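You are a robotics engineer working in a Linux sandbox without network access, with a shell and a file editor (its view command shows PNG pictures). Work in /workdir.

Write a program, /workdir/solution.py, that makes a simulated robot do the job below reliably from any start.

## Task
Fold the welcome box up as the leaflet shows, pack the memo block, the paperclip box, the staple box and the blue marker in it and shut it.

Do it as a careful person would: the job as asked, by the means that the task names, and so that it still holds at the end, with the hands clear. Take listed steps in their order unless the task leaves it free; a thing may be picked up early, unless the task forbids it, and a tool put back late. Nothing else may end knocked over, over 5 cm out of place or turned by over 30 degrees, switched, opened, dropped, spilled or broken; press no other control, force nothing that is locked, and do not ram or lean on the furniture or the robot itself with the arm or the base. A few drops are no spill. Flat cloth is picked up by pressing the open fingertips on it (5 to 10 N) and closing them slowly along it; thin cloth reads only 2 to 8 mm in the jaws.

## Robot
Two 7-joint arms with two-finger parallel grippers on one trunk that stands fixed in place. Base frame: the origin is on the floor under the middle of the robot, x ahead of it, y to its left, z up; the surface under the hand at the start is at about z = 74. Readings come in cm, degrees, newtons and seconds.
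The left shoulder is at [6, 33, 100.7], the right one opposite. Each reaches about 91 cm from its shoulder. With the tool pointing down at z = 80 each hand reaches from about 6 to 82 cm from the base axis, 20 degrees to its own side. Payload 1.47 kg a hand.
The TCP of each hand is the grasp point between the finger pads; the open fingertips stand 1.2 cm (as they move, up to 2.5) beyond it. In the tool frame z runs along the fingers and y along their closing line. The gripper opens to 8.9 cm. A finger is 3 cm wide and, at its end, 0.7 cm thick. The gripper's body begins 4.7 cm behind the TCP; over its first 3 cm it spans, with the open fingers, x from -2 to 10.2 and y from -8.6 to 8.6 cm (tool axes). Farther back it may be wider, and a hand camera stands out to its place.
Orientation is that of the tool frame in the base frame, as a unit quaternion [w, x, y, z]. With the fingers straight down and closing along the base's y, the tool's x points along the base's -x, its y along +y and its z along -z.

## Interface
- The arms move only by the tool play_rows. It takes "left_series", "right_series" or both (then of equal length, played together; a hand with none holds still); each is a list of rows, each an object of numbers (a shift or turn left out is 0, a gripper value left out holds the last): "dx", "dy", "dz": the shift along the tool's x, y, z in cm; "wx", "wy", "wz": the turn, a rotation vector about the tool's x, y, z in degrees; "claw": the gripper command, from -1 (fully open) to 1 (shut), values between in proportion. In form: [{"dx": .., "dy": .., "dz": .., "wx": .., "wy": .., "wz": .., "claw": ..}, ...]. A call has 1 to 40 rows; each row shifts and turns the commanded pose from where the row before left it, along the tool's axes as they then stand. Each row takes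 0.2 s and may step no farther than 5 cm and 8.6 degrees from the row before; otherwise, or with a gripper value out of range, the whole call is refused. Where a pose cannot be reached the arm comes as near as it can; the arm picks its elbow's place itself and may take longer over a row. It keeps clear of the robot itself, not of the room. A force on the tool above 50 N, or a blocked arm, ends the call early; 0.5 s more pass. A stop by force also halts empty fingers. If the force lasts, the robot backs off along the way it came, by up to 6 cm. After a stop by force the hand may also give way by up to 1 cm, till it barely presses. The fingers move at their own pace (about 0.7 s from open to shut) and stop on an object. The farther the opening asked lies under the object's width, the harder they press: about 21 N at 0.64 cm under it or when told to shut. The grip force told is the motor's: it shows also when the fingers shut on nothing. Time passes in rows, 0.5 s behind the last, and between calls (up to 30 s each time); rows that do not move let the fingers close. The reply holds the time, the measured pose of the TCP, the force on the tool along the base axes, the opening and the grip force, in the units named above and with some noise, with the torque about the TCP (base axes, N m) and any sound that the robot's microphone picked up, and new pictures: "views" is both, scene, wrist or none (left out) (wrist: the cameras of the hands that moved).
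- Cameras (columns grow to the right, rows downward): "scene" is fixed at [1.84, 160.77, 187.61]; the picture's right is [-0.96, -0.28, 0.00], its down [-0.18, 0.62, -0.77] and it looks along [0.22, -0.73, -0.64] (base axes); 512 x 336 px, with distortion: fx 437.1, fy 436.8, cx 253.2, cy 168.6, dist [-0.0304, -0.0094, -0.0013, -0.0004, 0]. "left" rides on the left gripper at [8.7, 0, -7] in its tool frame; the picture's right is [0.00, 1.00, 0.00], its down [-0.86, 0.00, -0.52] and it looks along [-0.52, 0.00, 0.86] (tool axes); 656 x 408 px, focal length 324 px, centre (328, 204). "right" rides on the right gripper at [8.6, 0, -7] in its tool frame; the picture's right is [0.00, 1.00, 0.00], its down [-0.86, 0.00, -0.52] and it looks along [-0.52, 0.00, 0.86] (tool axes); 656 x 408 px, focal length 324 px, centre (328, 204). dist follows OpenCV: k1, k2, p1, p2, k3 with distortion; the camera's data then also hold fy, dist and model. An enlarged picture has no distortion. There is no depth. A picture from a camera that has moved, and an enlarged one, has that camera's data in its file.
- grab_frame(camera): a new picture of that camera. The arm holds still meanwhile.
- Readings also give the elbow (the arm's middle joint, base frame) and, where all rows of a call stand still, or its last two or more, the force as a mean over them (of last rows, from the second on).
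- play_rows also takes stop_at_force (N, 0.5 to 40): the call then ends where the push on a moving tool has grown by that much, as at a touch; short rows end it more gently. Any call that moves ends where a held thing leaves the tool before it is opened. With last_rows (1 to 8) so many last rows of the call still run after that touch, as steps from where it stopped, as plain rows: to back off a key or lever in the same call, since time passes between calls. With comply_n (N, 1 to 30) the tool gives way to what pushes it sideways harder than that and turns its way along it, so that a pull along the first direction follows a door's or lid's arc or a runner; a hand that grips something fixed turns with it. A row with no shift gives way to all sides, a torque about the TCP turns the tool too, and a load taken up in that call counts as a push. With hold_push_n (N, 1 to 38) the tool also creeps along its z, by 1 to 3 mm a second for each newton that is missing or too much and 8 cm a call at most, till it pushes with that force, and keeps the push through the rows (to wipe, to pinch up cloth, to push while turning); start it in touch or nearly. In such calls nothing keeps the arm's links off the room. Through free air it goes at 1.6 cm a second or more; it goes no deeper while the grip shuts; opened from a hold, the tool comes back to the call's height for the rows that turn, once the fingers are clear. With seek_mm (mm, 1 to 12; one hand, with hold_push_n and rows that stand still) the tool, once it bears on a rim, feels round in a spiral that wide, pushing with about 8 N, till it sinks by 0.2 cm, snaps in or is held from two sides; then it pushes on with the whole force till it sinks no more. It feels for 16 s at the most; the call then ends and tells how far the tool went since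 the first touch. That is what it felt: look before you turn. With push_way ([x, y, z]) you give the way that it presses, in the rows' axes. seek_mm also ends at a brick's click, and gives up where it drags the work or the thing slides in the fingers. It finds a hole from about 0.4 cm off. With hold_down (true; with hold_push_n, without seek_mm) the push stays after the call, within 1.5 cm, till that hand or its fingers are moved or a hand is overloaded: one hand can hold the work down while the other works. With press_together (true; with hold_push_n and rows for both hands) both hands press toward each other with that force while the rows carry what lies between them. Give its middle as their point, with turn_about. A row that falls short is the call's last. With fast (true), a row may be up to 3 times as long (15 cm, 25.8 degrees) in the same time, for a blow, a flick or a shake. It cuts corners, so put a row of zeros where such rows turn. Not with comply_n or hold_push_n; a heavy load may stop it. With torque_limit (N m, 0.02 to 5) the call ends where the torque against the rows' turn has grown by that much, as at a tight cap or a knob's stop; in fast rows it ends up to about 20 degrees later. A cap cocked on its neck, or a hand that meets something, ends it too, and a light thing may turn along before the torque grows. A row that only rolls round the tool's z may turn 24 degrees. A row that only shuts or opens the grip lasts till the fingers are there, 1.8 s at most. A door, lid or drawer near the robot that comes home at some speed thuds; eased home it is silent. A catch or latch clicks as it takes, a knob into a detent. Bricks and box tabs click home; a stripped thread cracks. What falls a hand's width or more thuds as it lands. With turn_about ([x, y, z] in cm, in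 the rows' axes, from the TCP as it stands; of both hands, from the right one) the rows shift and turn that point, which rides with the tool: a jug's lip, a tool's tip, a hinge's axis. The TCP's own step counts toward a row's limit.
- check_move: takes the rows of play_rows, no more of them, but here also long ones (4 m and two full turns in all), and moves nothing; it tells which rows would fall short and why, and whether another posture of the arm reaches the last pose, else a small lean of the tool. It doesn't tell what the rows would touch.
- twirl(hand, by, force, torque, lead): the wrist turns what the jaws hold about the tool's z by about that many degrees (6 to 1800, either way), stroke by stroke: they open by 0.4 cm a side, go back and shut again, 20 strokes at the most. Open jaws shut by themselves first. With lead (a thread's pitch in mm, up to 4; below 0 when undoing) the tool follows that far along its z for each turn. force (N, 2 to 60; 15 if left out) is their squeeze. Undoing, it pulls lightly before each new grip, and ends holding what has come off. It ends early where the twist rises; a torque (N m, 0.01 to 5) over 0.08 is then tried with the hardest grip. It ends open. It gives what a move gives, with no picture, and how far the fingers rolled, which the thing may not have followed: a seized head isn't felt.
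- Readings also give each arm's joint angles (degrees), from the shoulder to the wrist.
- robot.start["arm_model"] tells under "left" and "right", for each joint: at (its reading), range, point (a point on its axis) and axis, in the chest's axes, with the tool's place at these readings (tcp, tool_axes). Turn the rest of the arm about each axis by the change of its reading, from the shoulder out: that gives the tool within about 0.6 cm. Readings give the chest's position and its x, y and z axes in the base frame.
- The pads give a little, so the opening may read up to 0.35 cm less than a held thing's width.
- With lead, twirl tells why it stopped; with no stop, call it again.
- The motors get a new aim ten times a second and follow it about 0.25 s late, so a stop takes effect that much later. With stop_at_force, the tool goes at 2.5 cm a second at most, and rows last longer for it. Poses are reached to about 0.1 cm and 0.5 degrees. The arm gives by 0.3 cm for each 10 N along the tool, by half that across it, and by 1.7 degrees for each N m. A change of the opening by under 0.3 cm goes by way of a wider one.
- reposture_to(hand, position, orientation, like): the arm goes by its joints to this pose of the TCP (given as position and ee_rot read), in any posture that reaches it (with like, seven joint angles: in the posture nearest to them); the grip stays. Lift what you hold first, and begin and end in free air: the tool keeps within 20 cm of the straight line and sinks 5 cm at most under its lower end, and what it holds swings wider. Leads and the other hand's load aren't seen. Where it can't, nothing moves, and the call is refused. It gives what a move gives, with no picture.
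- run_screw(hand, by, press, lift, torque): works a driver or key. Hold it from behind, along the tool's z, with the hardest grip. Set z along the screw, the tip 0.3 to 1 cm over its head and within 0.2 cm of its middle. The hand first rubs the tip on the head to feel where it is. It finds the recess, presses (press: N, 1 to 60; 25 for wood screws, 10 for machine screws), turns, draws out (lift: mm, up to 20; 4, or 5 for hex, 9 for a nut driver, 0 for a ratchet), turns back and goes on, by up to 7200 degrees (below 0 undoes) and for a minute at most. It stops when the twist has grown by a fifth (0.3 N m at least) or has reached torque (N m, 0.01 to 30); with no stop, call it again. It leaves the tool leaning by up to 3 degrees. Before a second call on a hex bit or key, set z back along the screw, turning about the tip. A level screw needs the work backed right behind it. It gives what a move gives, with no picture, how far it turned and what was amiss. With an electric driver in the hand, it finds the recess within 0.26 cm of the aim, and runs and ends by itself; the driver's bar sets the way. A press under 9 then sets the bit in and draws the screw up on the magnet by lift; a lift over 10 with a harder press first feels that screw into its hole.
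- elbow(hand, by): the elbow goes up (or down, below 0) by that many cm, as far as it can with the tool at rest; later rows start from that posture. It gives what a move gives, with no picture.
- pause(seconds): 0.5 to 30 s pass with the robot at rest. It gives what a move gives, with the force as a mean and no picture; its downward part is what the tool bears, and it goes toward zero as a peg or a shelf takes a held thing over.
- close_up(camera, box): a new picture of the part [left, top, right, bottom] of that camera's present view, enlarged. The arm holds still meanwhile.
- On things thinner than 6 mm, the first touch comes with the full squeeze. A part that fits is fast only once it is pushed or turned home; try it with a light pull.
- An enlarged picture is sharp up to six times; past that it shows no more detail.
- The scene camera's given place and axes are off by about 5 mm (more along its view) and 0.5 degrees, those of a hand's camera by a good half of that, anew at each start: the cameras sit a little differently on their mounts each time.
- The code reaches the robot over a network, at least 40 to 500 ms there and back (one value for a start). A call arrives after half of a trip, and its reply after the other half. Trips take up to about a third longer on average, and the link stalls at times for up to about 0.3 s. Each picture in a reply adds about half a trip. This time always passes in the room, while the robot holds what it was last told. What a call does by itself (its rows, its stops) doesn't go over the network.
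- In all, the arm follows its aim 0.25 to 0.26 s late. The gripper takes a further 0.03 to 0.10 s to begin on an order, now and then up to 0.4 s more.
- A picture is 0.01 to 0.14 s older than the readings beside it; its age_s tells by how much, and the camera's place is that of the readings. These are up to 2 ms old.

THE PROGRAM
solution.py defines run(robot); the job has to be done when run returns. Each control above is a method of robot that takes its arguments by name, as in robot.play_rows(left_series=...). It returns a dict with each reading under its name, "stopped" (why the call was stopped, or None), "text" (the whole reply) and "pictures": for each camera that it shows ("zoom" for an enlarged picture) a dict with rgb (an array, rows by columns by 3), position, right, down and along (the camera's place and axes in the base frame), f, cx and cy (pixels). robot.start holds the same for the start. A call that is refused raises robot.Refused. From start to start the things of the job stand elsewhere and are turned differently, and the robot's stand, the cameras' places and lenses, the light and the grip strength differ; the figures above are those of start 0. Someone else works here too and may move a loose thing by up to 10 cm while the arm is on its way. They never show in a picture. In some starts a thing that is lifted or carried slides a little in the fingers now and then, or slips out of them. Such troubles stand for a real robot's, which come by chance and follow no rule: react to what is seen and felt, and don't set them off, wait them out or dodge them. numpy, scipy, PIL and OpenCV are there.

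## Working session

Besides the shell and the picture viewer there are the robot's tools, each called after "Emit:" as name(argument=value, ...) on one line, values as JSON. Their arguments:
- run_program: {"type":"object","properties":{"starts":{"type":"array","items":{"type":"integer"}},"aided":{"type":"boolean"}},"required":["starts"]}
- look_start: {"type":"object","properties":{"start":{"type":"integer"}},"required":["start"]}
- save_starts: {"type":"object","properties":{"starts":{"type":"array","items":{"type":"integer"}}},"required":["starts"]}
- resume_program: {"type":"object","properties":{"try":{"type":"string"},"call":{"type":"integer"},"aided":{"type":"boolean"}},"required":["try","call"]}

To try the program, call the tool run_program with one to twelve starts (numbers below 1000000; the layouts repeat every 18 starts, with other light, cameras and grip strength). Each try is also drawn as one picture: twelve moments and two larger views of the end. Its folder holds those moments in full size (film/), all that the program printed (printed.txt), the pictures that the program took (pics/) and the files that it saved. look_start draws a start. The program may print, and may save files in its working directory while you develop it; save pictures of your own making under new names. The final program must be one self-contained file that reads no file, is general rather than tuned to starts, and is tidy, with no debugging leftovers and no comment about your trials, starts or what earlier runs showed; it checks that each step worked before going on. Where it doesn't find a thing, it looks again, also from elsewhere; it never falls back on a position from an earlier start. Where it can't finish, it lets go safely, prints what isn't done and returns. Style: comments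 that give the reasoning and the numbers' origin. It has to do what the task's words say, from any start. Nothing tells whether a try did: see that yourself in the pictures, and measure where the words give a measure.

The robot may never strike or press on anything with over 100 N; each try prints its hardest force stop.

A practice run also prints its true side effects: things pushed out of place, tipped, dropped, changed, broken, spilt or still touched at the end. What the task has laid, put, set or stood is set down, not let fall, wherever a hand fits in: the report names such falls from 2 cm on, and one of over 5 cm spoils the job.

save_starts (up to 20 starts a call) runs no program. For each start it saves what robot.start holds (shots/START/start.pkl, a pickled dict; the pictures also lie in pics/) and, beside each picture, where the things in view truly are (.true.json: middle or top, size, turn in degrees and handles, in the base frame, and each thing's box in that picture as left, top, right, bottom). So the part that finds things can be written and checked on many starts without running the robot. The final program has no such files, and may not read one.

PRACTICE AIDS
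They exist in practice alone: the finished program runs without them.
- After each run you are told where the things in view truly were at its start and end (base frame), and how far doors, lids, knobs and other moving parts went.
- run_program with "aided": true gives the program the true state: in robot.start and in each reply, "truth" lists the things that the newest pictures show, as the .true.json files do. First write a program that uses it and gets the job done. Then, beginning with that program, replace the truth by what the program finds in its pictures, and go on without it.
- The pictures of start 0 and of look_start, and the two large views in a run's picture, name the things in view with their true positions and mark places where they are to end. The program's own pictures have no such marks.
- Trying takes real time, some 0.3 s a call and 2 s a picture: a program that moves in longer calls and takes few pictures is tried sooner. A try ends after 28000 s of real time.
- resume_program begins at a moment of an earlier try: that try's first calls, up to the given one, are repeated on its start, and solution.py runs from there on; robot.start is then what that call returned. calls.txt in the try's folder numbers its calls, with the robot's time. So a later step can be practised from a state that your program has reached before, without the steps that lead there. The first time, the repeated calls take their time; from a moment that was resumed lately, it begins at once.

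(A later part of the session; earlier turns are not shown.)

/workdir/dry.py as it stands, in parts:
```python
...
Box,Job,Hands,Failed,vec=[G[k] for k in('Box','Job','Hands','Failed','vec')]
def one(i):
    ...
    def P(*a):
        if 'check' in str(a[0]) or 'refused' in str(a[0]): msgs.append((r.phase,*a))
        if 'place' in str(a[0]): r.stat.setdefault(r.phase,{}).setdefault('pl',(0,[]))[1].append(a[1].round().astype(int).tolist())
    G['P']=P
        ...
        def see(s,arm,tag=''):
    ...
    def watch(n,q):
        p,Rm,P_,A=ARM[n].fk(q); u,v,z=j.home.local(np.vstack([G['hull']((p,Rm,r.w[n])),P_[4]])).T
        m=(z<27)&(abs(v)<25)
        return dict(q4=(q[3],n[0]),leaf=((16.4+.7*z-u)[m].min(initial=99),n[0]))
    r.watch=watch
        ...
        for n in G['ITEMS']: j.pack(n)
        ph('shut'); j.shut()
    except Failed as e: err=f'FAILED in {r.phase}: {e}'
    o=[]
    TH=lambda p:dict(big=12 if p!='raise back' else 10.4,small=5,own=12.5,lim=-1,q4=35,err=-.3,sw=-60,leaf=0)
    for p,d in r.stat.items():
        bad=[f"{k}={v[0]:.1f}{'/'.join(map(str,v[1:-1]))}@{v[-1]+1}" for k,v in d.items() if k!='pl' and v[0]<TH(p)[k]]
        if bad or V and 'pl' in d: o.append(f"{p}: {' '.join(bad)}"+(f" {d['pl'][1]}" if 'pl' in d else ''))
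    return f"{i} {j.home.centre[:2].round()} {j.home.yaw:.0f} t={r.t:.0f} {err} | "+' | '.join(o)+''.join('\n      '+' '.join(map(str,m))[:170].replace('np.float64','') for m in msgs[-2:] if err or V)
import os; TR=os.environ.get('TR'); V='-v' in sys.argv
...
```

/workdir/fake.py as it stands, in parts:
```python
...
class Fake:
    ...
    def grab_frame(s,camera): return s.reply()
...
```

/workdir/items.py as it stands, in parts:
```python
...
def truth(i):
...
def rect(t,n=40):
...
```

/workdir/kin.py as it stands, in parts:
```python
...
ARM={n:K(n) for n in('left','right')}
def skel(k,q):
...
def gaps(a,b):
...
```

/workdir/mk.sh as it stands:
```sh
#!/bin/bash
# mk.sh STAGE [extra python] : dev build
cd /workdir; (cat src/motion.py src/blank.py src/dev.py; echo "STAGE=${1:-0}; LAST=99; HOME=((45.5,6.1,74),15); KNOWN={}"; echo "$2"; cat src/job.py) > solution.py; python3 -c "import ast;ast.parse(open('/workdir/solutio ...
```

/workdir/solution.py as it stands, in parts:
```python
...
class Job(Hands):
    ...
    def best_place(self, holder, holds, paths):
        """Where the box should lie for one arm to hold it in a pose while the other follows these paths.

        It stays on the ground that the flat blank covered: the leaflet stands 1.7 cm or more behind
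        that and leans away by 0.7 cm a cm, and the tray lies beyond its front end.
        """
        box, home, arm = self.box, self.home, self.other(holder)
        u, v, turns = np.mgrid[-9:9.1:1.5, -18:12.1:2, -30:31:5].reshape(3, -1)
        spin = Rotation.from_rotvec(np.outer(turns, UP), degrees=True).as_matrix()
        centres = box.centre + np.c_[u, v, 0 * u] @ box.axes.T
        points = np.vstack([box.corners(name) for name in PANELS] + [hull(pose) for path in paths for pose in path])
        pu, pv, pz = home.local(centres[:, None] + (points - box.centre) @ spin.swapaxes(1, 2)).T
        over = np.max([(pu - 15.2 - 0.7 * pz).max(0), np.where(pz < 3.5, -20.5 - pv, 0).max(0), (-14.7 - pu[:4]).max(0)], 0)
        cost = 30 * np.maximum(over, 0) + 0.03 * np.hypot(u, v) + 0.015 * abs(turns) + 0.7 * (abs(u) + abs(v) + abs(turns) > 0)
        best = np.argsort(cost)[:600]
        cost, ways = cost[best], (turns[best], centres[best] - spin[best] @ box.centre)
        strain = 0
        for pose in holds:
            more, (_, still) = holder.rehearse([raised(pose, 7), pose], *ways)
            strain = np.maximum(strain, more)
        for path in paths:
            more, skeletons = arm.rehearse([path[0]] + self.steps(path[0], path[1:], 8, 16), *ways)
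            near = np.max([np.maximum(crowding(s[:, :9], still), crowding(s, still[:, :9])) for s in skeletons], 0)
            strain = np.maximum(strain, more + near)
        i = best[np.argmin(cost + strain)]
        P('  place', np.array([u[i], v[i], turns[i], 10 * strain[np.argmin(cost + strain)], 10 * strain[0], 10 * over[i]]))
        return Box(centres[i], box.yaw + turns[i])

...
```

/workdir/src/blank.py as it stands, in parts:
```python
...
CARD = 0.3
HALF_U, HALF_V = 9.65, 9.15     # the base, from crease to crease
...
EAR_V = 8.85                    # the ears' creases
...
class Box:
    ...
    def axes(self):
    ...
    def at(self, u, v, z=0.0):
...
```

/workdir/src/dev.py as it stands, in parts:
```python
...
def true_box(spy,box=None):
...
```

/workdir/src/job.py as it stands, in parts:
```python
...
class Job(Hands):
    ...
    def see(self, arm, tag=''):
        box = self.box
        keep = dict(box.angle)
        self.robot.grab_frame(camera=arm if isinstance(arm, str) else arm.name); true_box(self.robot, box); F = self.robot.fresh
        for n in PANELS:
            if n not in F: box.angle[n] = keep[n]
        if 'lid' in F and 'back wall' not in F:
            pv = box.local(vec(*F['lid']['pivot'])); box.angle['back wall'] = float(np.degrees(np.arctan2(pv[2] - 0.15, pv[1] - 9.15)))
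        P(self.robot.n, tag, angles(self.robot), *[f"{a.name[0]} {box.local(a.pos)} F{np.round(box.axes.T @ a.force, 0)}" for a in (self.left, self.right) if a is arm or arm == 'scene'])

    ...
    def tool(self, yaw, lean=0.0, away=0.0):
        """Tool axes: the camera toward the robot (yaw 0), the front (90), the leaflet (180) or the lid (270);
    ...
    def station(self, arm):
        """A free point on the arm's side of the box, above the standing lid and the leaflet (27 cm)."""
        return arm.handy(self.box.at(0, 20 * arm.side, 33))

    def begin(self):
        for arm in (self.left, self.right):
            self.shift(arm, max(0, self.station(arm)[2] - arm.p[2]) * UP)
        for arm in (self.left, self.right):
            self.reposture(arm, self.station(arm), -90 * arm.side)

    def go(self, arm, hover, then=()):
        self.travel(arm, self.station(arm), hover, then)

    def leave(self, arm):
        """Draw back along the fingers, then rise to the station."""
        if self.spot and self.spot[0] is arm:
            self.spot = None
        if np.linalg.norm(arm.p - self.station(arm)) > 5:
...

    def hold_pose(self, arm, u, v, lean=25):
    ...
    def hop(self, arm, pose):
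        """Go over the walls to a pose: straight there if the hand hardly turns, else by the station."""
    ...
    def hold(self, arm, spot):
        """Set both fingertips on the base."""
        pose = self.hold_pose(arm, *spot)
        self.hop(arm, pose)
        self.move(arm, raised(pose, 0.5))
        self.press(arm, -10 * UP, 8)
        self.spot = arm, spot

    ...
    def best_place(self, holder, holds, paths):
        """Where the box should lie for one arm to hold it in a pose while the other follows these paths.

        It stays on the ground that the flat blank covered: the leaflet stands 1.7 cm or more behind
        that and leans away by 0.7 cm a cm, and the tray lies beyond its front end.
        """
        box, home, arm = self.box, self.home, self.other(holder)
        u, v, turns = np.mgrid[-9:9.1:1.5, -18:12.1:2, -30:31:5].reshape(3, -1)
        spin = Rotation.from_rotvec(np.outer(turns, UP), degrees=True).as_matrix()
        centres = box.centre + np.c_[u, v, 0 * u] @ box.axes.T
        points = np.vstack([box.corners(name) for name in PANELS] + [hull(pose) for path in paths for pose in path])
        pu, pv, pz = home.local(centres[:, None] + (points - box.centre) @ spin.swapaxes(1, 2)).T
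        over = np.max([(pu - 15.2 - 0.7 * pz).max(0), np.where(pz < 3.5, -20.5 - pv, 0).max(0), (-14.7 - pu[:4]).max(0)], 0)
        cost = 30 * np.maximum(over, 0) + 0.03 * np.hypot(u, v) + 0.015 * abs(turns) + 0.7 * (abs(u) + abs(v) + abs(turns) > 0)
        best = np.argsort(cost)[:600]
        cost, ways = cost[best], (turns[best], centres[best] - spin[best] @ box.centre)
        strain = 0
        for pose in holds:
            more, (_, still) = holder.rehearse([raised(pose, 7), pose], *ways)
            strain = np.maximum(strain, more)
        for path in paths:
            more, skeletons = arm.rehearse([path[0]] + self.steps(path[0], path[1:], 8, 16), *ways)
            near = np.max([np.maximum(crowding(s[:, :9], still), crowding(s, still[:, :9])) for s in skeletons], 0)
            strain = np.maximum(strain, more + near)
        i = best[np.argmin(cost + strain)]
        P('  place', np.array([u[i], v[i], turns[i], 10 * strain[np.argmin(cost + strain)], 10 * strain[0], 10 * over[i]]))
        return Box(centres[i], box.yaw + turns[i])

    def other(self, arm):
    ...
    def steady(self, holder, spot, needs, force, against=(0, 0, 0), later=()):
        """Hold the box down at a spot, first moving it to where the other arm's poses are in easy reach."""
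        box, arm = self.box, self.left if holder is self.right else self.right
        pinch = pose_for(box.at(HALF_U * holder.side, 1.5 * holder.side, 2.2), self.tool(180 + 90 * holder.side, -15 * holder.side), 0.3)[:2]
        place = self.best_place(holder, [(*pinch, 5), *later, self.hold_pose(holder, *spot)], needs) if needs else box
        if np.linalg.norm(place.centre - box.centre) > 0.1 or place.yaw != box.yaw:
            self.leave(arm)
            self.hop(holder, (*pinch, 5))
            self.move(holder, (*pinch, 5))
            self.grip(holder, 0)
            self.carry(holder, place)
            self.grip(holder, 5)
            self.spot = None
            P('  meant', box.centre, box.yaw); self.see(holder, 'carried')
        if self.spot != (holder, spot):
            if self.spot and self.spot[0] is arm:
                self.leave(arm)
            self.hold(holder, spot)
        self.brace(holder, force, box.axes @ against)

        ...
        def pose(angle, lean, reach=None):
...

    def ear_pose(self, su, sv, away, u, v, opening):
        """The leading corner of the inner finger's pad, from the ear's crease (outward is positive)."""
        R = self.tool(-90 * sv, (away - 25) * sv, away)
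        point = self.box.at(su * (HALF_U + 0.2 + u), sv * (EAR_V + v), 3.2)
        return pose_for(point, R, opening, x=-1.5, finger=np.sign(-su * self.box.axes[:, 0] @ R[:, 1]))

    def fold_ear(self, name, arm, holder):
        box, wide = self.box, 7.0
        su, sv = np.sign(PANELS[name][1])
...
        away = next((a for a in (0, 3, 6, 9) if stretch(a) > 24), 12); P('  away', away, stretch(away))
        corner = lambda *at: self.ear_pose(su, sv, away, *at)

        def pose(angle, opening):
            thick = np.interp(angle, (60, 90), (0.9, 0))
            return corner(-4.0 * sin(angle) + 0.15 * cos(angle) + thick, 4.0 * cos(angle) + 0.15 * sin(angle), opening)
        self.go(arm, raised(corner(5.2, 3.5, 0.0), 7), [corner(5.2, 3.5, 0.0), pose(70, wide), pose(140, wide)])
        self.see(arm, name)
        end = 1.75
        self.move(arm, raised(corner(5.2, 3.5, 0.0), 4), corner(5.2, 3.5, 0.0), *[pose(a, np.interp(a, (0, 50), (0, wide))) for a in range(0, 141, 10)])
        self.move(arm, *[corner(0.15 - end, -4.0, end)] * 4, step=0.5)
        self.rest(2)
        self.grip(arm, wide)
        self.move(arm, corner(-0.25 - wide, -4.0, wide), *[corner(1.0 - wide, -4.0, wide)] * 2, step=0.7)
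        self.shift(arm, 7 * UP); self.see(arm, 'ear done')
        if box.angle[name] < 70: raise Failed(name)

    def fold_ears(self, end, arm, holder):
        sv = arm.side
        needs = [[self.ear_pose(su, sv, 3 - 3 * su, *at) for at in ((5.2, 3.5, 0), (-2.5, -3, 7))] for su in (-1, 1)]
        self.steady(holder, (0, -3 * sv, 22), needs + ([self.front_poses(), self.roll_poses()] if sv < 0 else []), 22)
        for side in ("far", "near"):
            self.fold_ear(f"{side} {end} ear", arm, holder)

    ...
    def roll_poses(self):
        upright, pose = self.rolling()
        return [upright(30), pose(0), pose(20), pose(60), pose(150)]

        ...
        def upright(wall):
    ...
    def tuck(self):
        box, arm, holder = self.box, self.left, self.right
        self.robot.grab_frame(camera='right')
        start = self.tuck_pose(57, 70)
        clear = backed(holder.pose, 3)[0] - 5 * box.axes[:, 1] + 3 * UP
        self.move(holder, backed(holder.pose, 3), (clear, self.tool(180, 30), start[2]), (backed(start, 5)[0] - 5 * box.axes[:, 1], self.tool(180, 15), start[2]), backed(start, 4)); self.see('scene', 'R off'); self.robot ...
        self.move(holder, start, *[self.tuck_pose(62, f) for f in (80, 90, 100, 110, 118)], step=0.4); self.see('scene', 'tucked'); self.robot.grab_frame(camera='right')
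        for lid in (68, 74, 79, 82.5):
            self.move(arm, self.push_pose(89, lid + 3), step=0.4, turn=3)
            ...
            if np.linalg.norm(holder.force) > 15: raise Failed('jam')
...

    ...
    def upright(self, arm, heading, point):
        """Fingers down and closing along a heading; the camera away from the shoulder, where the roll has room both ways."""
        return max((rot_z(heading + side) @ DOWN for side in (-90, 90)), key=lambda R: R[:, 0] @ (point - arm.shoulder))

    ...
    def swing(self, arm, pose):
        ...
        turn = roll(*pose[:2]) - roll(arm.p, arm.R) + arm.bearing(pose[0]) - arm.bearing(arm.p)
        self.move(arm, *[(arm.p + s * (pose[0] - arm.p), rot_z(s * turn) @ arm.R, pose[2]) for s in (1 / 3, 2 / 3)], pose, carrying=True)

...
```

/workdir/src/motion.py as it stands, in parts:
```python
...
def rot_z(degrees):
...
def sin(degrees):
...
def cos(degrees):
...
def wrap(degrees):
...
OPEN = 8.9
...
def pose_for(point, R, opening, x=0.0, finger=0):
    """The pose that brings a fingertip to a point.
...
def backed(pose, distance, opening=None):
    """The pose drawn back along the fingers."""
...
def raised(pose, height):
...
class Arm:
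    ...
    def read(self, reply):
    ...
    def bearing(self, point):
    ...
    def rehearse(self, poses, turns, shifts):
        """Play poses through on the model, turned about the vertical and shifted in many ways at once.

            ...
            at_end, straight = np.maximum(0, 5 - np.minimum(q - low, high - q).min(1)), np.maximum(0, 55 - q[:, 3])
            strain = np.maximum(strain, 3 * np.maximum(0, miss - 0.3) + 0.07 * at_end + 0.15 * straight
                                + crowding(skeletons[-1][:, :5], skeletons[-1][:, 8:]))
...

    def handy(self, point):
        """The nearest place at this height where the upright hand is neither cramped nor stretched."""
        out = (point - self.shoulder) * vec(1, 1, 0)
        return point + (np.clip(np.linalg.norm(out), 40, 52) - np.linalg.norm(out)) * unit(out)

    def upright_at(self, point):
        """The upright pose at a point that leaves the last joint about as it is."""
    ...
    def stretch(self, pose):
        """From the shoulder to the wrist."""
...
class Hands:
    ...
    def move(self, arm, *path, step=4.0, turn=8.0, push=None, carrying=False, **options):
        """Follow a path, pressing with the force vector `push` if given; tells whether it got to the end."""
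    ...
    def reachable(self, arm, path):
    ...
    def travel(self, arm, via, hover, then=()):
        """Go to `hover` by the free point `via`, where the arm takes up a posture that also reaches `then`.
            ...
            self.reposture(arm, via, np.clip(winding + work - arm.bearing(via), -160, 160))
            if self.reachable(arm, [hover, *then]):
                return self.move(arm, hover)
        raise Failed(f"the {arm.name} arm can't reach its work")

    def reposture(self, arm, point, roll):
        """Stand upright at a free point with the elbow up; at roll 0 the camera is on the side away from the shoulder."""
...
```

```bash
cd /workdir && cat > t3.py <<'E'
import items as IT,numpy as np,pickle,glob
np.set_printoptions(suppress=True,precision=1,linewidth=200)
ALL={}
for i in range(18):
    T=IT.truth(i)
    for f in glob.glob(f'runs/*_start{i}/log.pkl')[:3]:
        for e in pickle.load(open(f,'rb')):
            for t in (e.get('r') or {}).get('truth') or []:
                if t['name'] in('stationery tray','welcome box leaflet'): T.setdefault(t['name'],t)
    b=T['welcome box']; a=np.radians(b['yaw']); A=np.array([[np.cos(a),-np.sin(a)],[np.sin(a),np.cos(a)]]); loc=lambda p:(np.array(p)[...,:2]-b['centre'][:2])@A
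    o=f"{i} {b['centre'][:2]} {b['yaw']}"
    if 'stationery tray' in T: p=loc(IT.rect(T['stationery tray'])[4]); o+=f" tray vmax {p[:,1].max():.1f} at u {p[p[:,1].argmax(),0]:.0f}; u {p[:,0].min():.0f}..{p[:,0].max():.0f}"
    if 'welcome box leaflet' in T: t=T['welcome box leaflet']; o+=f" leaflet {loc(t['centre'])} yaw {t['yaw']-b['yaw']+90} {t.get('size')}"
    print(o, sorted(set(k for k in T if 'welcome' not in k and k not in IT.N and 'plug' not in k))[1:-1] if i in(0,5,9) else '')
E
python3 t3.py
cat > t4.py <<'E'
from kin import *
import glob,collections
ok=collections.defaultdict(lambda:(99,''))
for f in sorted(glob.glob('runs/0[345]*/log.pkl')):
  for e in pickle.load(open(f,'rb')):
    r=e['r']
    if e['name']=='play_rows':
      for n in ARM:
        if n+'_series' in e['kw']:
          s=skel(ARM[n],r[n+'_joint angles'])
          for d,a,b in gaps({a:s[a] for a in('wrist','hand','cam','grip')},{a:s[a] for a in('base','upper')}):
            if d<ok[a,b][0]: ok[a,b]=(round(float(d),1),f[5:-8],e['n'],r[n+'_joint angles'][3])
print(*ok.items(),sep='\n')
E
python3 t4.py; grep away runs/049_start13/out.txt
```

```text
0 [38.1, 29.9] 23.0 tray vmax -24.2 at u -12; u -25..6 []
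1 [45.7, 18.2] 3.0 tray vmax -24.8 at u -4; u -9..23 
2 [40.1, 21.3] -7.0 tray vmax -22.8 at u -2; u -7..25 leaflet [29.6  3.9] yaw 7.0 [42.0, 19.3, 26.5] 
3 [40.0, 8.8] 13.0 tray vmax -23.9 at u -1; u -18..12 leaflet [28.1  0.5] yaw -12.0 [42.0, 19.3, 26.5] 
4 [45.8, 22.1] 10.0 tray vmax -25.6 at u 14; u -3..14 
5 [43.2, 22.4] -8.0 leaflet [27.6  2.5] yaw 9.0 [42.0, 19.3, 26.5] []
6 [45.5, 6.1] 15.0 tray vmax -25.4 at u -11; u -14..6 leaflet [ 27.6 -15.4] yaw -10.0 [42.0, 19.3, 26.5] 
7 [49.1, 7.3] 17.0 tray vmax -20.1 at u -14; u -30..-3 
8 [38.3, 21.5] -20.0 tray vmax -25.4 at u 7; u -1..23 leaflet [33.1  0.8] yaw 3.0 [42.0, 19.3, 26.5] 
9 [39.0, 11.4] 12.0 leaflet [30.4 -2.5] yaw -8.0 [42.0, 19.3, 26.5] []
10 [40.9, 15.9] -6.0 leaflet [26.   4.9] yaw 0.0 [42.0, 19.3, 26.5] 
11 [40.8, 19.8] -17.0 tray vmax -27.8 at u -2; u -3..15 leaflet [29.9 -2. ] yaw 4.0 [42.0, 19.3, 26.5] 
12 [48.9, 20.3] -8.0 tray vmax -21.2 at u 24; u -2..30 
13 [41.1, -0.6] 12.0 tray vmax -23.5 at u -5; u -8..22 leaflet [28.8  1.2] yaw 1.0 [42.0, 19.3, 26.5] 
14 [45.5, 22.4] -11.0 
15 [56.7, 21.8] 1.0 tray vmax -28.8 at u -1; u -12..19 leaflet [26.2 -0.8] yaw 6.0 [42.0, 19.3, 26.5] 
16 [51.0, 27.9] 1.0 tray vmax -32.2 at u -14; u -17..3 
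17 [48.1, 29.4] -7.0 tray vmax -28.8 at u 16; u -11..21 leaflet [25.   6.9] yaw -2.0 [42.0, 19.3, 26.5] 
(('wrist', 'upper'), (13.5, '031_start6', 5, 180.9))
(('wrist', 'base'), (13.5, '031_start6', 5, 180.9))
(('grip', 'base'), (22.1, '031_start6', 4, 180.7))
(('hand', 'base'), (18.7, '031_start6', 5, 180.9))
(('hand', 'upper'), (18.7, '031_start6', 5, 180.9))
(('cam', 'base'), (19.8, '049_start13', 175, 146.0))
(('grip', 'upper'), (22.5, '049_start13', 175, 146.0))
(('cam', 'upper'), (19.8, '049_start13', 175, 146.0))
  away 0 28.73575031985693
  away 6 24.441005403528646
  away 0 54.2525970061925
  away 0 29.869754656241142
```

```bash
cd /workdir && python3 - <<'E'
s=open('/workdir/src/job.py').read()
s=s.replace("self.box.at(0, 20 * arm.side, 33)","self.box.at(0, 4 + 23 * arm.side, 33)")
s=s.replace('''            self.move(arm, backed(arm.pose, 3), raised(backed(arm.pose, 3), 7), arm.upright_at(self.station(arm)))
''','''            self.move(arm, raised(arm.pose, max(0, self.box.centre[2] + 11 - arm.p[2])), arm.upright_at(self.station(arm)))
''')
s=s.replace('''    def ear_pose(self, su, sv, away, u, v, opening):''','''    def ear_pose(self, su, sv, ease, u, v, opening):''')
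s=s.replace('''        R = self.tool(-90 * sv, (away - 25) * sv, away)
        point = self.box.at(su * (HALF_U + 0.2 + u), sv * (EAR_V + v), 3.2)''','''        lean = 25 - 23 * ease
        R = self.tool(-90 * sv, -lean * sv, 7 * ease)
        point = self.box.at(su * (HALF_U + 0.2 + u), sv * (EAR_V + v), 2.55 + 1.5 * sin(lean))''')
s=s.replace('''        stretch = lambda away: min(arm.stretch(self.ear_pose(su, sv, away, *at)) for at in ((5.2, 3.5, 0), (-2.5, -3, wide)))
        away = next((a for a in (0, 3, 6, 9) if stretch(a) > 24), 12); P('  away', away, stretch(away))
        corner = lambda *at: self.ear_pose(su, sv, away, *at)
''','''        strain = lambda ease: arm.rehearse([self.ear_pose(su, sv, ease, 5.2, 3.5, 0)], np.zeros(1), np.zeros((1, 3)))[0][0]
        ease = min((0, 0.35, 0.7, 1), key=lambda ease: strain(ease) + ease); P('  ease', ease, strain(ease))
        corner = lambda *at: self.ear_pose(su, sv, ease, *at)
''')
s=s.replace("self.ear_pose(su, sv, 3 - 3 * su, *at)","self.ear_pose(su, sv, 0.7 * (su < 0 < sv), *at)")
s=s.replace('''key=lambda R: R[:, 0] @ (point - arm.shoulder))''','''key=lambda R: R[:, 0] @ rot_z(-45) @ (point - arm.shoulder))''')
s=s.replace('''        self.move(arm, *[(arm.p + s * (pose[0] - arm.p), rot_z(s * turn) @ arm.R, pose[2]) for s in (1 / 3, 2 / 3)], pose, carrying=True)''',
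'''        way, u = pose[0] - arm.p, self.box.axes[:, 0]
        early = min(0, way @ u) * u
        self.move(arm, *[(arm.p + early + s * (way - early), rot_z(s * turn) @ arm.R, pose[2]) for s in (0.3, 0.65)], pose, carrying=True)''')
open('/workdir/src/job.py','w').write(s)
s=open('/workdir/dry.py').read()
s=s.replace("m=(z<27)&(abs(v)<25)","m=(z<27)&(abs(v)<21)").replace("16.4+.7*z","15.5+.73*z")
s=s.replace("        if 'place' in","        if 'ease' in str(a[0]) and a[1]: r.stat.setdefault(r.phase,{})['ease']=(-a[1],round(a[2],1),0)\n        if 'place' in").replace("leaf=0)","leaf=0,ease=0)")
open('/workdir/dry.py','w').write(s)
E
./mk.sh 0 && export OMP_NUM_THREADS=1; time python3 dry.py 0:54 | cut -c1-260
```

```text
0 [38. 30.] 23 t=720  | 
1 [46. 18.] 3 t=711  | 
2 [40. 21.] -7 t=713  | 
3 [40.  9.] 13 t=724  | near back ear: ease=-1.00.0@1
4 [46. 22.] 10 t=710  | 
5 [43. 22.] -8 t=706  | 
6 [46.  6.] 15 t=723  | near back ear: ease=-0.70.1@1
7 [49.  7.] 17 t=714  | near back ear: ease=-0.70.0@1
8 [38. 22.] -20 t=706  | 
9 [39. 11.] 12 t=711  | near back ear: ease=-1.00.8@1
10 [41. 16.] -6 t=713  | 
11 [41. 20.] -17 t=706  | 
12 [49. 20.] -8 t=718  | 
13 [41. -1.] 12 t=730  | near back ear: ease=-0.70.0@1
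14 [46. 22.] -11 t=702  | 
15 [57. 22.] 1 t=721  | 
16 [51. 28.] 1 t=718  | 
17 [48. 29.] -7 t=719  | 
18 [37. 32.] 21 t=719  | 
19 [45. 22.] 1 t=694  | 
20 [39. 21.] -11 t=701  | 
21 [42. 10.] 15 t=725  | near back ear: ease=-1.00.0@1
22 [45. 20.] 6 t=711  | 
23 [44. 24.] -12 t=697  | 
24 [44.  5.] 16 t=716  | near back ear: ease=-0.70.1@1
25 [47.  3.] 14 t=712  | near back ear: ease=-0.30.2@1
26 [38. 19.] -24 t=712  | 
27 [40. 10.] 8 t=710  | near back ear: ease=-1.00.0@1
28 [43. 19.] -3 t=705  | 
29 [38. 20.] -17 t=710  | 
30 [47. 20.] -12 t=717  | pack: leaf=-9.6r@275
31 [44. -4.] 14 t=717  | near back ear: ease=-0.30.0@1
32 [43. 23.] -12 t=702  | 
33 [56. 22.] 5 t=722  | far wing: q4=33.9l@198 [[3, -4, 20, 0, 323, 0]]
34 [48. 31.] -2 t=719  | roll: sw=-175.8r@136 q4=5.6r@143 | raise back: err=-6.6r@160 sw=-175.5r@146 q4=-0.7r@154 [[2, -8, 10, 0, 271, 0]]
35 [47. 29.] -3 t=718  | roll: q4=23.2r@136
36 [36. 29.] 27 t=181 FAILED in near back ear: the left arm can't reach its work | 
      near back ear    check 4 would fall short [-77. -36.  19. 181.  38.  56.  26.] 0.0 ((22.234294839003642), 'base', 'grip') ((10.728871189665693), 'grip
37 [47. 19.] -1 t=693  | 
38 [40. 19.] -5 t=714  | 
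39 [40.  9.] 9 t=709  | near back ear: ease=-1.00.0@1
40 [47. 24.] 14 t=711  | near back ear: ease=-0.30.2@1
41 [46. 25.] -12 t=694  | 
42 [47.  6.] 19 t=725  | near back ear: ease=-0.70.0@1
43 [50.  4.] 12 t=712  | near back ear: ease=-0.30.0@1
44 [36. 20.] -21 t=704  | near side: big=11.6hand/base@22
45 [39. 12.] 15 t=725  | near back ear: ease=-1.00.6@1
46 [43. 13.] -8 t=694  | 
47 [42. 22.] -17 t=706  | 
48 [48. 21.] -8 t=718  | 
49 [40.  0.] 11 t=720  | near back ear: ease=-0.70.0@1
50 [47. 25.] -11 t=725  | 
51 [59. 20.] -1 t=726  | 
52 [52. 28.] 1 t=718  | roll: sw=-175.8r@136 q4=5.8r@136 | raise back: err=-6.7r@159 sw=-175.4r@145 q4=-0.5r@153 [[2, -8, 15, 0, 371, 0]]
53 [45. 31.] -9 t=703  | roll: q4=32.9r@135
real	4m24.461s
user	8m33.781s
sys	0m2.504s
```

```bash
cd /workdir && export OMP_NUM_THREADS=1; TR="roll,raise front" python3 dry.py -v 34 | sed -E 's/ +/ /g; s/\. / /g; s/\] l \[.* r \[/] r [/' | cut -c1-400 | grep -v "grab\|pause" | head -34
```

```text
34 [48 31.] -2 t=719 | far side: [[-4, 8, 0, 3, 9, 0]] | back: [[0, -2, 0, 0, 19, 0]] | front: [[0, 0, 0, 9, 9, 0]] | roll: sw=-175.8r@136 q4=5.6r@143 | raise back: err=-6.6r@160 sw=-175.5r@146 q4=-0.7r@154 [[2, -8, 10, 0, 271, 0]] | far wing: [[2, -4, 15, 0, 235, 0]] | near wing: [[0, 2, 0, 0, 14, 0]] | flap: [[-4, -6, -25, 2, 155, 0]] | shut: [[0, 0, 0, 0, 0, 0]]
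87 play_r ['move', 'leave', 'steady'] r [-11 -22 33.] [ 52 8 2 90 -0 82 153.]
88 play_r ['move', 'shift', 'hop'] r [-11 -22 33.] [ 52 8 2 90 -0 82 153.]
89 play_r ['move', 'travel', 'go'] r [-11 -22 33.] [ 52 8 2 90 -0 82 153.]
90 repost ['reposture', 'travel', 'go'] r [-11 -22 33.] [ 52 8 2 90 -0 82 153.]
91 play_r ['move', 'travel', 'go'] r [-11 -22 33.] [ 52 8 2 90 -0 82 153.]
92 play_r ['move', 'hold', 'steady'] r [-11 -22 33.] [ 52 8 2 90 -0 82 153.]
93 play_r ['move', 'press', 'hold'] r [-11 -22 33.] [ 52 8 2 90 -0 82 153.]
94 play_r ['move', 'press', 'brace'] r [-11 -22 33.] [ 52 8 2 90 -0 82 153.]
113 play_r ['move', 'press', 'brace'] r [-12 -1 11.] [ 58 38 6 91 15 29 142.]
114 play_r ['move', 'brace', 'raise_front'] r [-12 -1 11.] [ 58 38 6 91 15 29 142.]
115 play_r ['move', 'brace', 'raise_front'] r [-12 -1 11.] [ 58 38 6 91 15 29 142.]
116 play_r ['move', 'travel', 'go'] r [-11 -22 33.] [ 58 8 -5 90 1 82 156.]
117 repost ['reposture', 'travel', 'go'] r [-11 -22 33.] [ 54 8 -0 90 0 82 140.]
118 play_r ['move', 'travel', 'go'] r [ -4 -16 10.] [ 53 33 -1 92 0 55 138.]
119 play_r ['move', 'raise_panel', 'raise_front'] r [ -4 -16 3.] [ 53 40 -1 94 0 46 138.]
120 play_r ['move', 'press', 'raise_panel'] r [ -4 -16 3.] [ 53 40 -1 94 0 46 138.]
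121 play_r ['move', 'raise_panel', 'raise_front'] r [ -4 -16 3.] [ 53 41 -0 93 0 47 139.]
122 play_r ['move', 'raise_panel', 'raise_front'] r [ -4 -15 3.] [ 55 43 -2 88 0 51 144.]
123 play_r ['move', 'raise_panel', 'raise_front'] r [ -4 -12 9.] [ 47 33 6 100 11 35 135.]
124 play_r ['move', 'raise_front', 'one'] r [-4 -5 11.] [ 52 43 5 79 8 44 142.]
126 play_r ['move', 'shift', 'raise_front'] r [ -4 -15 11.] [ 45 28 7 104 12 36 133.]
127 play_r ['move', 'shift', 'roll_front'] r [ -4 -15 17.] [ 45 23 6 101 11 44 135.]
128 play_r ['move', 'travel', 'go'] r [-11 -22 33.] [ 50 8 5 90 -1 82 145.]
129 repost ['reposture', 'travel', 'go'] r [-11 -22 33.] [54 8 -0 90 0 82 55.]
130 play_r ['move', 'travel', 'go'] r [ -5 -17 14.] [ 48 23 1 106 14 41 41.]
131 play_r ['move', 'roll_front', 'one'] r [ -5 -17 5.] [ 48 32 3 108 16 29 38.]
132 play_r ['move', 'roll_front', 'one'] r [-5 -7 8.] [ 13 49 50 106 51 -0 -10.]
133 play_r ['move', 'roll_front', 'one'] r [-5 -4 7.] [21 52 45 99 51 1 -8.]
134 play_r ['move', 'roll_front', 'one'] r [-4 -2 6.] [59 49 -3 79 24 36 41.]
135 play_r ['move', 'roll_front', 'one'] r [-5 -2 5.] [ 63 64 -11 49 13 64 55.]
136 play_r ['move', 'latch_front', 'one'] r [-5 -2 3.] [60 80 -4 20 4 79 60.]
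137 play_r ['move', 'latch_front', 'one'] r [-5 -3 3.] [59 88 -5 6 5 86 60.]
138 play_r ['move', 'grip', 'latch_front'] r [-5 -3 3.] [59 88 -5 6 5 86 60.]
```

```bash
cd /workdir && df -h . | tail -1; python3 - <<'E'
s=open('/workdir/src/job.py').read()
s=s.replace("return [upright(30), pose(0), pose(20), pose(60), pose(150)]","return [upright(30), pose(0), pose(20), pose(60), pose(150), pose_for(self.box.at(0, -7.8, CARD), self.tool(180), 3)]")
s=s.replace('''            self.reposture(arm, self.station(arm), -90 * arm.side)
''','''            self.reposture(arm, arm.handy(vec(42, 10 + 28 * arm.side, 110)), wrap(90 * arm.side - arm.bearing(vec(42, 10 + 28 * arm.side, 110))))
        for arm in (self.left, self.right): self.see(arm, 'survey')
        for arm in (self.right, self.left):
            self.leave(self.other(arm))
            for yaw, v in ((90, -8), (270, 8))[::-arm.side]:
                self.go(arm, (self.box.at(0, v, 20), self.tool(yaw), OPEN)); self.see(arm, 'calib')
        self.leave(self.right)
''')
s=s.replace('''        self.robot.grab_frame(camera=arm if isinstance(arm, str) else arm.name); true_box(self.robot, box); F = self.robot.fresh
''','''        self.robot.tag = str(tag); F = {}
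        for c in (('scene', 'left', 'right') if arm == 'scene' else (arm.name,)):
            self.robot.grab_frame(camera=c); F.update(self.robot.fresh)
        self.robot.fresh = F; true_box(self.robot, box)
''')
s=s.replace('''        self.travel(arm, self.station(arm), hover, then)
''','''        self.travel(arm, self.station(arm), hover, then)
''')
s=s.replace('''        self.hop(arm, pose)
        self.move(arm, raised(pose, 0.5))''','''        self.hop(arm, pose); self.see(arm, 'hold')
        self.move(arm, raised(pose, 0.5))''')
s=s.replace('''            self.hop(holder, (*pinch, 5))
''','''            self.hop(holder, (*pinch, 5)); self.see(holder, 'pinch')
''')
s=s.replace("self.robot.grab_frame(camera='right')","pass").replace("; pass","").replace("        pass\n","")
open('/workdir/src/job.py','w').write(s)
s=open('/workdir/src/motion.py').read()
s=s.replace("0.07 * at_end","0.04 * at_end")
s=s.replace('''            if self.reachable(arm, [hover, *then]):
''','''            if self.reachable(arm, [hover, *then]):
                if hasattr(self.robot, 'tag') and self.box.angle['back wall'] > 20: self.robot.tag = 'via'; self.robot.grab_frame(camera=arm.name)
''')
open('/workdir/src/motion.py','w').write(s)
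E
./mk.sh 0 && export OMP_NUM_THREADS=1; time python3 dry.py 0:18 34 35 52 53| cut -c1-260 | grep -v "| $"
```

```text
/dev/vda        252G  2.7G   79G   4% /
      start    check 1 would fall short [ 64.  66.   3.  14.  -3.  99. -48.] 1.0 ((25.65440406494575), 'grip', 'base') ((18.620682972806986), 'fore', 'upper
      start    check 1 would fall short [ 56.  69.   3.  14.  -3.  97. -36.] 1.0 ((19.974122715944866), 'wrist', 'hand') ((18.541625331669284), 'fore', 'upp
      start    check 1 would fall short [ 61.  61.   0.  29.  -0.  88. -22.] 0.9 ((20.093763719082418), 'wrist', 'grip') ((19.898835811304572), 'fore', 'upp
      start    check 1 would fall short [ 11.  -1.  27. 120.   0.  61. -39.] 0.0 ((9.197677134015759), 'wrist', 'cam') ((23.95791783608597), 'fore', 'upper'
      start    check 1 would fall short [ 57.  68.   3.  14.  -3.  98. -43.] 1.2 ((24.174340367357196), 'wrist', 'hand') ((18.564477875448215), 'fore', 'upp
      start    check 1 would fall short [ 58.  60.   0.  28.  -0.  90. -24.] 0.9 ((23.638127304972674), 'wrist', 'grip') ((19.84124872886983), 'fore', 'uppe
      start    check 1 would fall short [ 17.  10.  21. 107.  -4.  63. -35.] 0.0 ((9.697257842903376), 'wrist', 'cam') ((24.01554128048738), 'fore', 'upper'
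      start    check 1 would fall short [ 16.  14.  19. 102.  -5.  65. -36.] 0.0 ((9.516889962382516), 'wrist', 'cam') ((23.953129327454175), 'fore', 'upper
      start    check 1 would fall short [60. 67.  1. 18. -1. 95. -9.] 1.3 ((19.252445952447452), 'wrist', 'grip') ((18.89765619629402), 'fore', 'upper')
      start    check 1 would fall short [  6.  -6.  30. 125.   4.  60. -45.] 0.0 ((9.159746069339192), 'wrist', 'cam') ((23.71705861902108), 'fore', 'upper'
      start    check 1 would fall short [  1. -13.  30. 131.   7.  60. -70.] 0.0 ((8.879652289756386), 'wrist', 'cam') ((23.2599800152489), 'fore', 'upper')
      start    check 1 would fall short [ 58.  66.   2.  19.  -2.  95. -14.] 1.1 ((19.377111127988343), 'wrist', 'grip') ((19.047682640954143), 'fore', 'upp
      start    check 1 would fall short [ 53.  61.   0.  28.  -0.  88. -29.] 1.7 ((24.847006598900773), 'wrist', 'hand') ((19.794845234795915), 'fore', 'upp
      start    check 1 would fall short [ 29.  13.  19. 104.  -4.  64. -29.] 0.0 ((9.872072428152723), 'wrist', 'cam') ((23.98135370203502), 'fore', 'upper'
      start    check 1 would fall short [ 56.  61.   0.  27.  -0.  89. -23.] 1.7 ((24.330506591843225), 'hand', 'fore') ((19.71420336083911), 'fore', 'upper
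      start    check 1 would fall short [ 47.  60.   0.  24.  -0.  94. -44.] 1.2 ((30.227342349918157), 'hand', 'fore') ((19.488488654586902), 'fore', 'uppe
      start    check 1 would fall short [ 54.  58.   0.  28.  -0.  90. -37.] 1.9 ((29.473552115224503), 'hand', 'fore') ((19.799294056525703), 'fore', 'uppe
      start    check 1 would fall short [ 55.  61.   1.  18.  -1. 100. -28.] 0.7 ((28.360338158918438), 'hand', 'fore') ((18.965724123684243), 'fore', 'uppe
34 [48. 31.] -2 t=22 FAILED in start: the right arm can't reach its work | start: q4=30.7r@9
      start    check 1 would fall short [ 55.  61.   2.  19.  -2. 100. -33.] 1.1 ((29.419087675857384), 'hand', 'fore') ((19.04891235187334), 'fore', 'upper
      start    check 1 would fall short [ 56.  60.   0.  24.  -0.  92. -31.] 1.6 ((28.008030343380334), 'hand', 'fore') ((19.465479428815915), 'fore', 'uppe
52 [52. 28.] 1 t=22 FAILED in start: the right arm can't reach its work | start: err=-6.7r@10 sw=-178.8r@9 q4=12.6r@9
      start    check 1 would fall short [ 53.  67.   0.   9.  -0. 102. -39.] 1.3 ((30.548984899399542), 'hand', 'fore') ((18.081281955452386), 'fore', 'uppe
      start    check 1 would fall short [ 57.  60.   1.  20.  -1.  99. -23.] 0.9 ((27.18380547186595), 'hand', 'fore') ((19.156754600568224), 'fore', 'upper
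real	0m3.655s
user	0m6.561s
sys	0m0.130s
```

```bash
cd /workdir && python3 - <<'E'
s=open('/workdir/src/job.py').read()
s=s.replace('''            for yaw, v in ((90, -8), (270, 8))[::-arm.side]:
                self.go(arm, (self.box.at(0, v, 20), self.tool(yaw), OPEN)); self.see(arm, 'calib')
        self.leave(self.right)
''','''            for yaw, u, v, z in ((180 + 90 * arm.side, 0, 15, 24), (180, 2, 5, 22)):
                self.go(arm, (arm.handy(self.box.at(u, v * arm.side, z), 35, 60), self.tool(yaw), OPEN)); self.see(arm, 'calib')
''')
open('/workdir/src/job.py','w').write(s)
s=open('/workdir/src/motion.py').read()
s=s.replace("def handy(self, point):","def handy(self, point, near=40, far=52):").replace("np.clip(np.linalg.norm(out), 40, 52)","np.clip(np.linalg.norm(out), near, far)")
open('/workdir/src/motion.py','w').write(s)
E
./mk.sh 0 && export OMP_NUM_THREADS=1; time python3 dry.py 0:18 34 35 52 53| cut -c1-200 | grep -v "| $"
```

```text
1 [46. 18.] 3 t=728  | near back ear: ease=-1.00.0@1
3 [40.  9.] 13 t=744  | near back ear: ease=-1.00.0@1
6 [46.  6.] 15 t=744  | near back ear: ease=-0.70.0@1
7 [49.  7.] 17 t=739  | near back ear: ease=-0.70.0@1
9 [39. 11.] 12 t=731  | near back ear: ease=-1.00.7@1
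13 [41. -1.] 12 t=751  | near back ear: ease=-0.70.0@1
34 [48. 31.] -2 t=735  | roll: sw=-175.8r@143 q4=5.6r@150 | raise back: err=-6.6r@167 sw=-175.5r@153 q4=-0.7r@161 [[2, -8, 10, 0, 245, 0]]
52 [52. 28.] 1 t=744  | roll: sw=-179.6r@149 q4=22.9r@149
real	2m13.960s
user	4m23.004s
sys	0m1.555s
```

```bash
cd /workdir && export OMP_NUM_THREADS=1; TR="roll" python3 dry.py -v 34 | sed -E 's/ +/ /g; s/\. / /g; s/\] l \[.* r \[/] r [/' | cut -c1-400 | grep -v "grab\|pause" | head -14
```

```text
34 [48 31.] -2 t=735 | far side: [[-4, 6, 0, 2, 5, 0]] | back: [[0, 0, 0, 0, 0, 0]] | front: [[0, 0, 0, 45, 45, 0]] | roll: sw=-175.8r@143 q4=5.6r@150 | raise back: err=-6.6r@167 sw=-175.5r@153 q4=-0.7r@161 [[2, -8, 10, 0, 245, 0]] | far wing: [[2, -4, 15, 0, 235, 0]] | near wing: [[0, 2, 0, 0, 13, 0]] | flap: [[-4, -6, -25, 2, 155, 0]] | shut: [[0, 0, 0, 0, 0, 0]]
134 play_r ['move', 'shift', 'roll_front'] r [ -4 -15 17.] [ 45 23 6 101 11 44 135.]
135 play_r ['move', 'travel', 'go'] r [-11 -22 33.] [ 50 8 5 90 -1 82 145.]
136 repost ['reposture', 'travel', 'go'] r [-11 -22 33.] [54 8 -0 90 0 82 55.]
137 play_r ['move', 'travel', 'go'] r [ -5 -17 14.] [ 48 23 1 106 14 41 41.]
138 play_r ['move', 'roll_front', 'one'] r [ -5 -17 5.] [ 48 32 3 108 16 29 38.]
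139 play_r ['move', 'roll_front', 'one'] r [-5 -7 8.] [ 13 49 50 106 51 -0 -10.]
140 play_r ['move', 'roll_front', 'one'] r [-5 -4 7.] [21 52 45 99 51 1 -8.]
141 play_r ['move', 'roll_front', 'one'] r [-4 -2 6.] [59 49 -3 79 24 36 41.]
142 play_r ['move', 'roll_front', 'one'] r [-5 -2 5.] [ 63 64 -11 49 13 64 55.]
143 play_r ['move', 'latch_front', 'one'] r [-5 -2 3.] [60 80 -4 20 4 79 60.]
144 play_r ['move', 'latch_front', 'one'] r [-5 -3 3.] [59 88 -5 6 5 86 60.]
145 play_r ['move', 'grip', 'latch_front'] r [-5 -3 3.] [59 88 -5 6 5 86 60.]
146 play_r ['move', 'grip', 'latch_front'] r [-5 -3 3.] [59 88 -5 6 5 86 60.]
```

```bash
cd /workdir && export OMP_NUM_THREADS=1; cp solution.py /tmp/keep.py; python3 - <<'E'
s=open('/workdir/solution.py').read()
s=s.replace("            strain = np.maximum(strain, more + near)\n","            strain = np.maximum(strain, more + near)\n            if len(paths)==4: print([(u[best[k]],v[best[k]],turns[best[k]],round(cost[k],1),round(more[k],1),round(near[k],1)) for k in [0]+[k for k in range(600) if u[best[k]]==0 and turns[best[k]]==0 and v[best[k]]<0]])\n")
open('/workdir/solution.py','w').write(s)
E
python3 dry.py 34 | sed 's/np.float64//g; s/[()]//g' | cut -c1-250; cp /tmp/keep.py solution.py
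```

```text
34 [48. 31.] -2 t=735  | roll: sw=-175.8r@143 q4=5.6r@150 | raise back: err=-6.6r@167 sw=-175.5r@153 q4=-0.7r@161 [[2, -8, 10, 0, 245, 0]]
[0.0, 0.0, 0.0, 0.0, 0.0, 0.0, 0.0, -2.0, 0.0, 45.7, 0.0, 0.0, 0.0, -4.0, 0.0, 105.8, 0.0, 0.0]
[0.0, 0.0, 0.0, 0.0, 0.8, 0.0, 0.0, -2.0, 0.0, 45.7, 0.0, 0.0, 0.0, -4.0, 0.0, 105.8, 0.0, 0.0]
[0.0, 0.0, 0.0, 0.0, 0.0, 0.0, 0.0, -2.0, 0.0, 45.7, 0.0, 0.0, 0.0, -4.0, 0.0, 105.8, 0.0, 0.0]
[0.0, 0.0, 0.0, 0.0, 4.5, 0.0, 0.0, -2.0, 0.0, 45.7, 1.0, 0.0, 0.0, -4.0, 0.0, 105.8, 0.0, 0.0]
```

```bash
cd /workdir && sed -i 's/np.where(pz < 3.5, -20.5 - pv, 0).max(0)/(-20.3 - 3 * pz - pv).max(0)/' src/job.py && ./mk.sh 0 && export OMP_NUM_THREADS=1; time python3 dry.py -v 0 3 8 9 11 15 16 17 34 52| cut -c1-420 | sed -E 's/\[\[/[/g; s/, 0\]\]/]/g; s/, / /g; s/ +/ /g'
```

```text
0 [38. 30.] 23 t=743 | far side: [-4 0 0 0 0 -5]] | back: [3 12 -5 9 140 -9]] | front: [-2 -4 0 0 48 -9]] | raise back: [0 0 0 0 0 -9]] | far wing: [-2 -2 5 0 21] | near wing: [0 0 0 0 0] | flap: [0 -8 0 0 137] | shut: [0 0 0 0 0]
3 [40. 9.] 13 t=744 | far side: [-4 0 0 0 0 -6]] | back: [6 0 5 19 61 -3]] | near back ear: ease=-1.00.0@1 | front: [-4 12 -10 0 43 -3]] | raise back: [0 0 0 2 2 -3]] | far wing: [0 0 5 0 0 -10]] | near wing: [2 2 -5 0 47 -18]] | flap: [0 0 0 0 0 -18]] | shut: [0 0 0 0 0 -18]]
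8 [38. 22.] -20 t=729 | far side: [-4 2 0 3 6 -6]] | back: [0 0 0 3 3 -6]] | front: [2 2 -5 6 29 -7]] | roll: err=-1.0r@140 | raise back: [0 -4 15 0 252 -3]] | far wing: [2 -2 15 0 132 -6]] | near wing: [0 0 0 0 0 -6]] | flap: [-2 -2 0 0 26] | shut: [0 0 0 0 0]
9 [39. 11.] 12 t=731 | far side: [-4 0 0 0 0 -6]] | back: [6 0 5 41 85 -3]] | near back ear: ease=-1.00.7@1 | front: [-3 12 -5 0 29 -25]] | raise back: [0 0 0 0 0 -25]] | far wing: [0 0 0 0 0 -6]] | near wing: [0 2 0 0 12 -25]] | flap: [0 0 0 0 0 -25]] | shut: [0 0 0 0 0 -25]]
11 [41. 20.] -17 t=727 | far side: [-4 6 0 3 5 -5]] | back: [0 0 0 2 2 -5]] | front: [4 8 0 5 174 -8]] | raise back: [0 -4 25 0 413 -21]] | far wing: [-2 -2 15 0 228 -9]] | near wing: [0 0 0 0 0 -9]] | flap: [-3 -6 -5 0 101 -11]] | shut: [0 0 0 0 0 -11]]
15 [57. 22.] 1 t=746 | far side: [-4 0 0 1 1 -5]] | back: [0 0 0 0 0 -5]] | front: [2 4 -5 0 5 -7]] | raise back: [0 -4 10 0 205 -9]] | far wing: [2 -2 20 0 321 -4]] | near wing: [0 0 -10 0 78 -13]] | flap: [-3 -8 -10 0 154 -4]] | shut: [0 0 0 0 0 -4]]
16 [51. 28.] 1 t=742 | far side: [-4 0 0 3 3 -5]] | back: [0 0 0 0 0 -5]] | front: [0 4 0 0 0 -4]] | raise back: [2 -6 5 0 235 -13]] | far wing: [2 -2 20 0 283 -8]] | near wing: [2 0 -5 0 51 -25]] | flap: [-6 -6 -20 0 188 -7]] | shut: [0 0 0 0 0 -7]]
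17 [48. 29.] -7 t=744 | far side: [-4 6 0 1 4 -6]] | back: [0 0 0 0 0 -6]] | front: [2 -2 0 6 23 -4]] | raise back: [0 -8 10 0 271 -6]] | far wing: [2 -2 20 0 246 -6]] | near wing: [3 2 0 0 26 -20]] | flap: [-6 -6 -25 0 188 -1]] | shut: [0 0 0 0 0 -1]]
34 [48. 31.] -2 t=742 | far side: [-4 6 0 2 5 -5]] | back: [0 0 0 0 0 -5]] | front: [0 -2 0 10 45 -4]] | raise back: [2 -6 10 0 247 -6]] | far wing: [2 -4 15 0 235 -13]] | near wing: [0 2 0 0 13 -4]] | flap: [-4 -6 -25 2 155 -4]] | shut: [0 0 0 0 0 -4]]
52 [52. 28.] 1 t=743 | far side: [-4 0 0 3 3 -6]] | back: [0 0 0 0 0 -6]] | front: [0 4 0 10 10 -4]] | raise back: [2 -6 5 0 191 -13]] | far wing: [2 -2 20 0 303 -8]] | near wing: [0 0 -5 0 44 -12]] | flap: [-6 -6 -20 0 174] | shut: [0 0 0 0 0]
real	1m13.072s
user	2m14.727s
sys	0m0.932s
```

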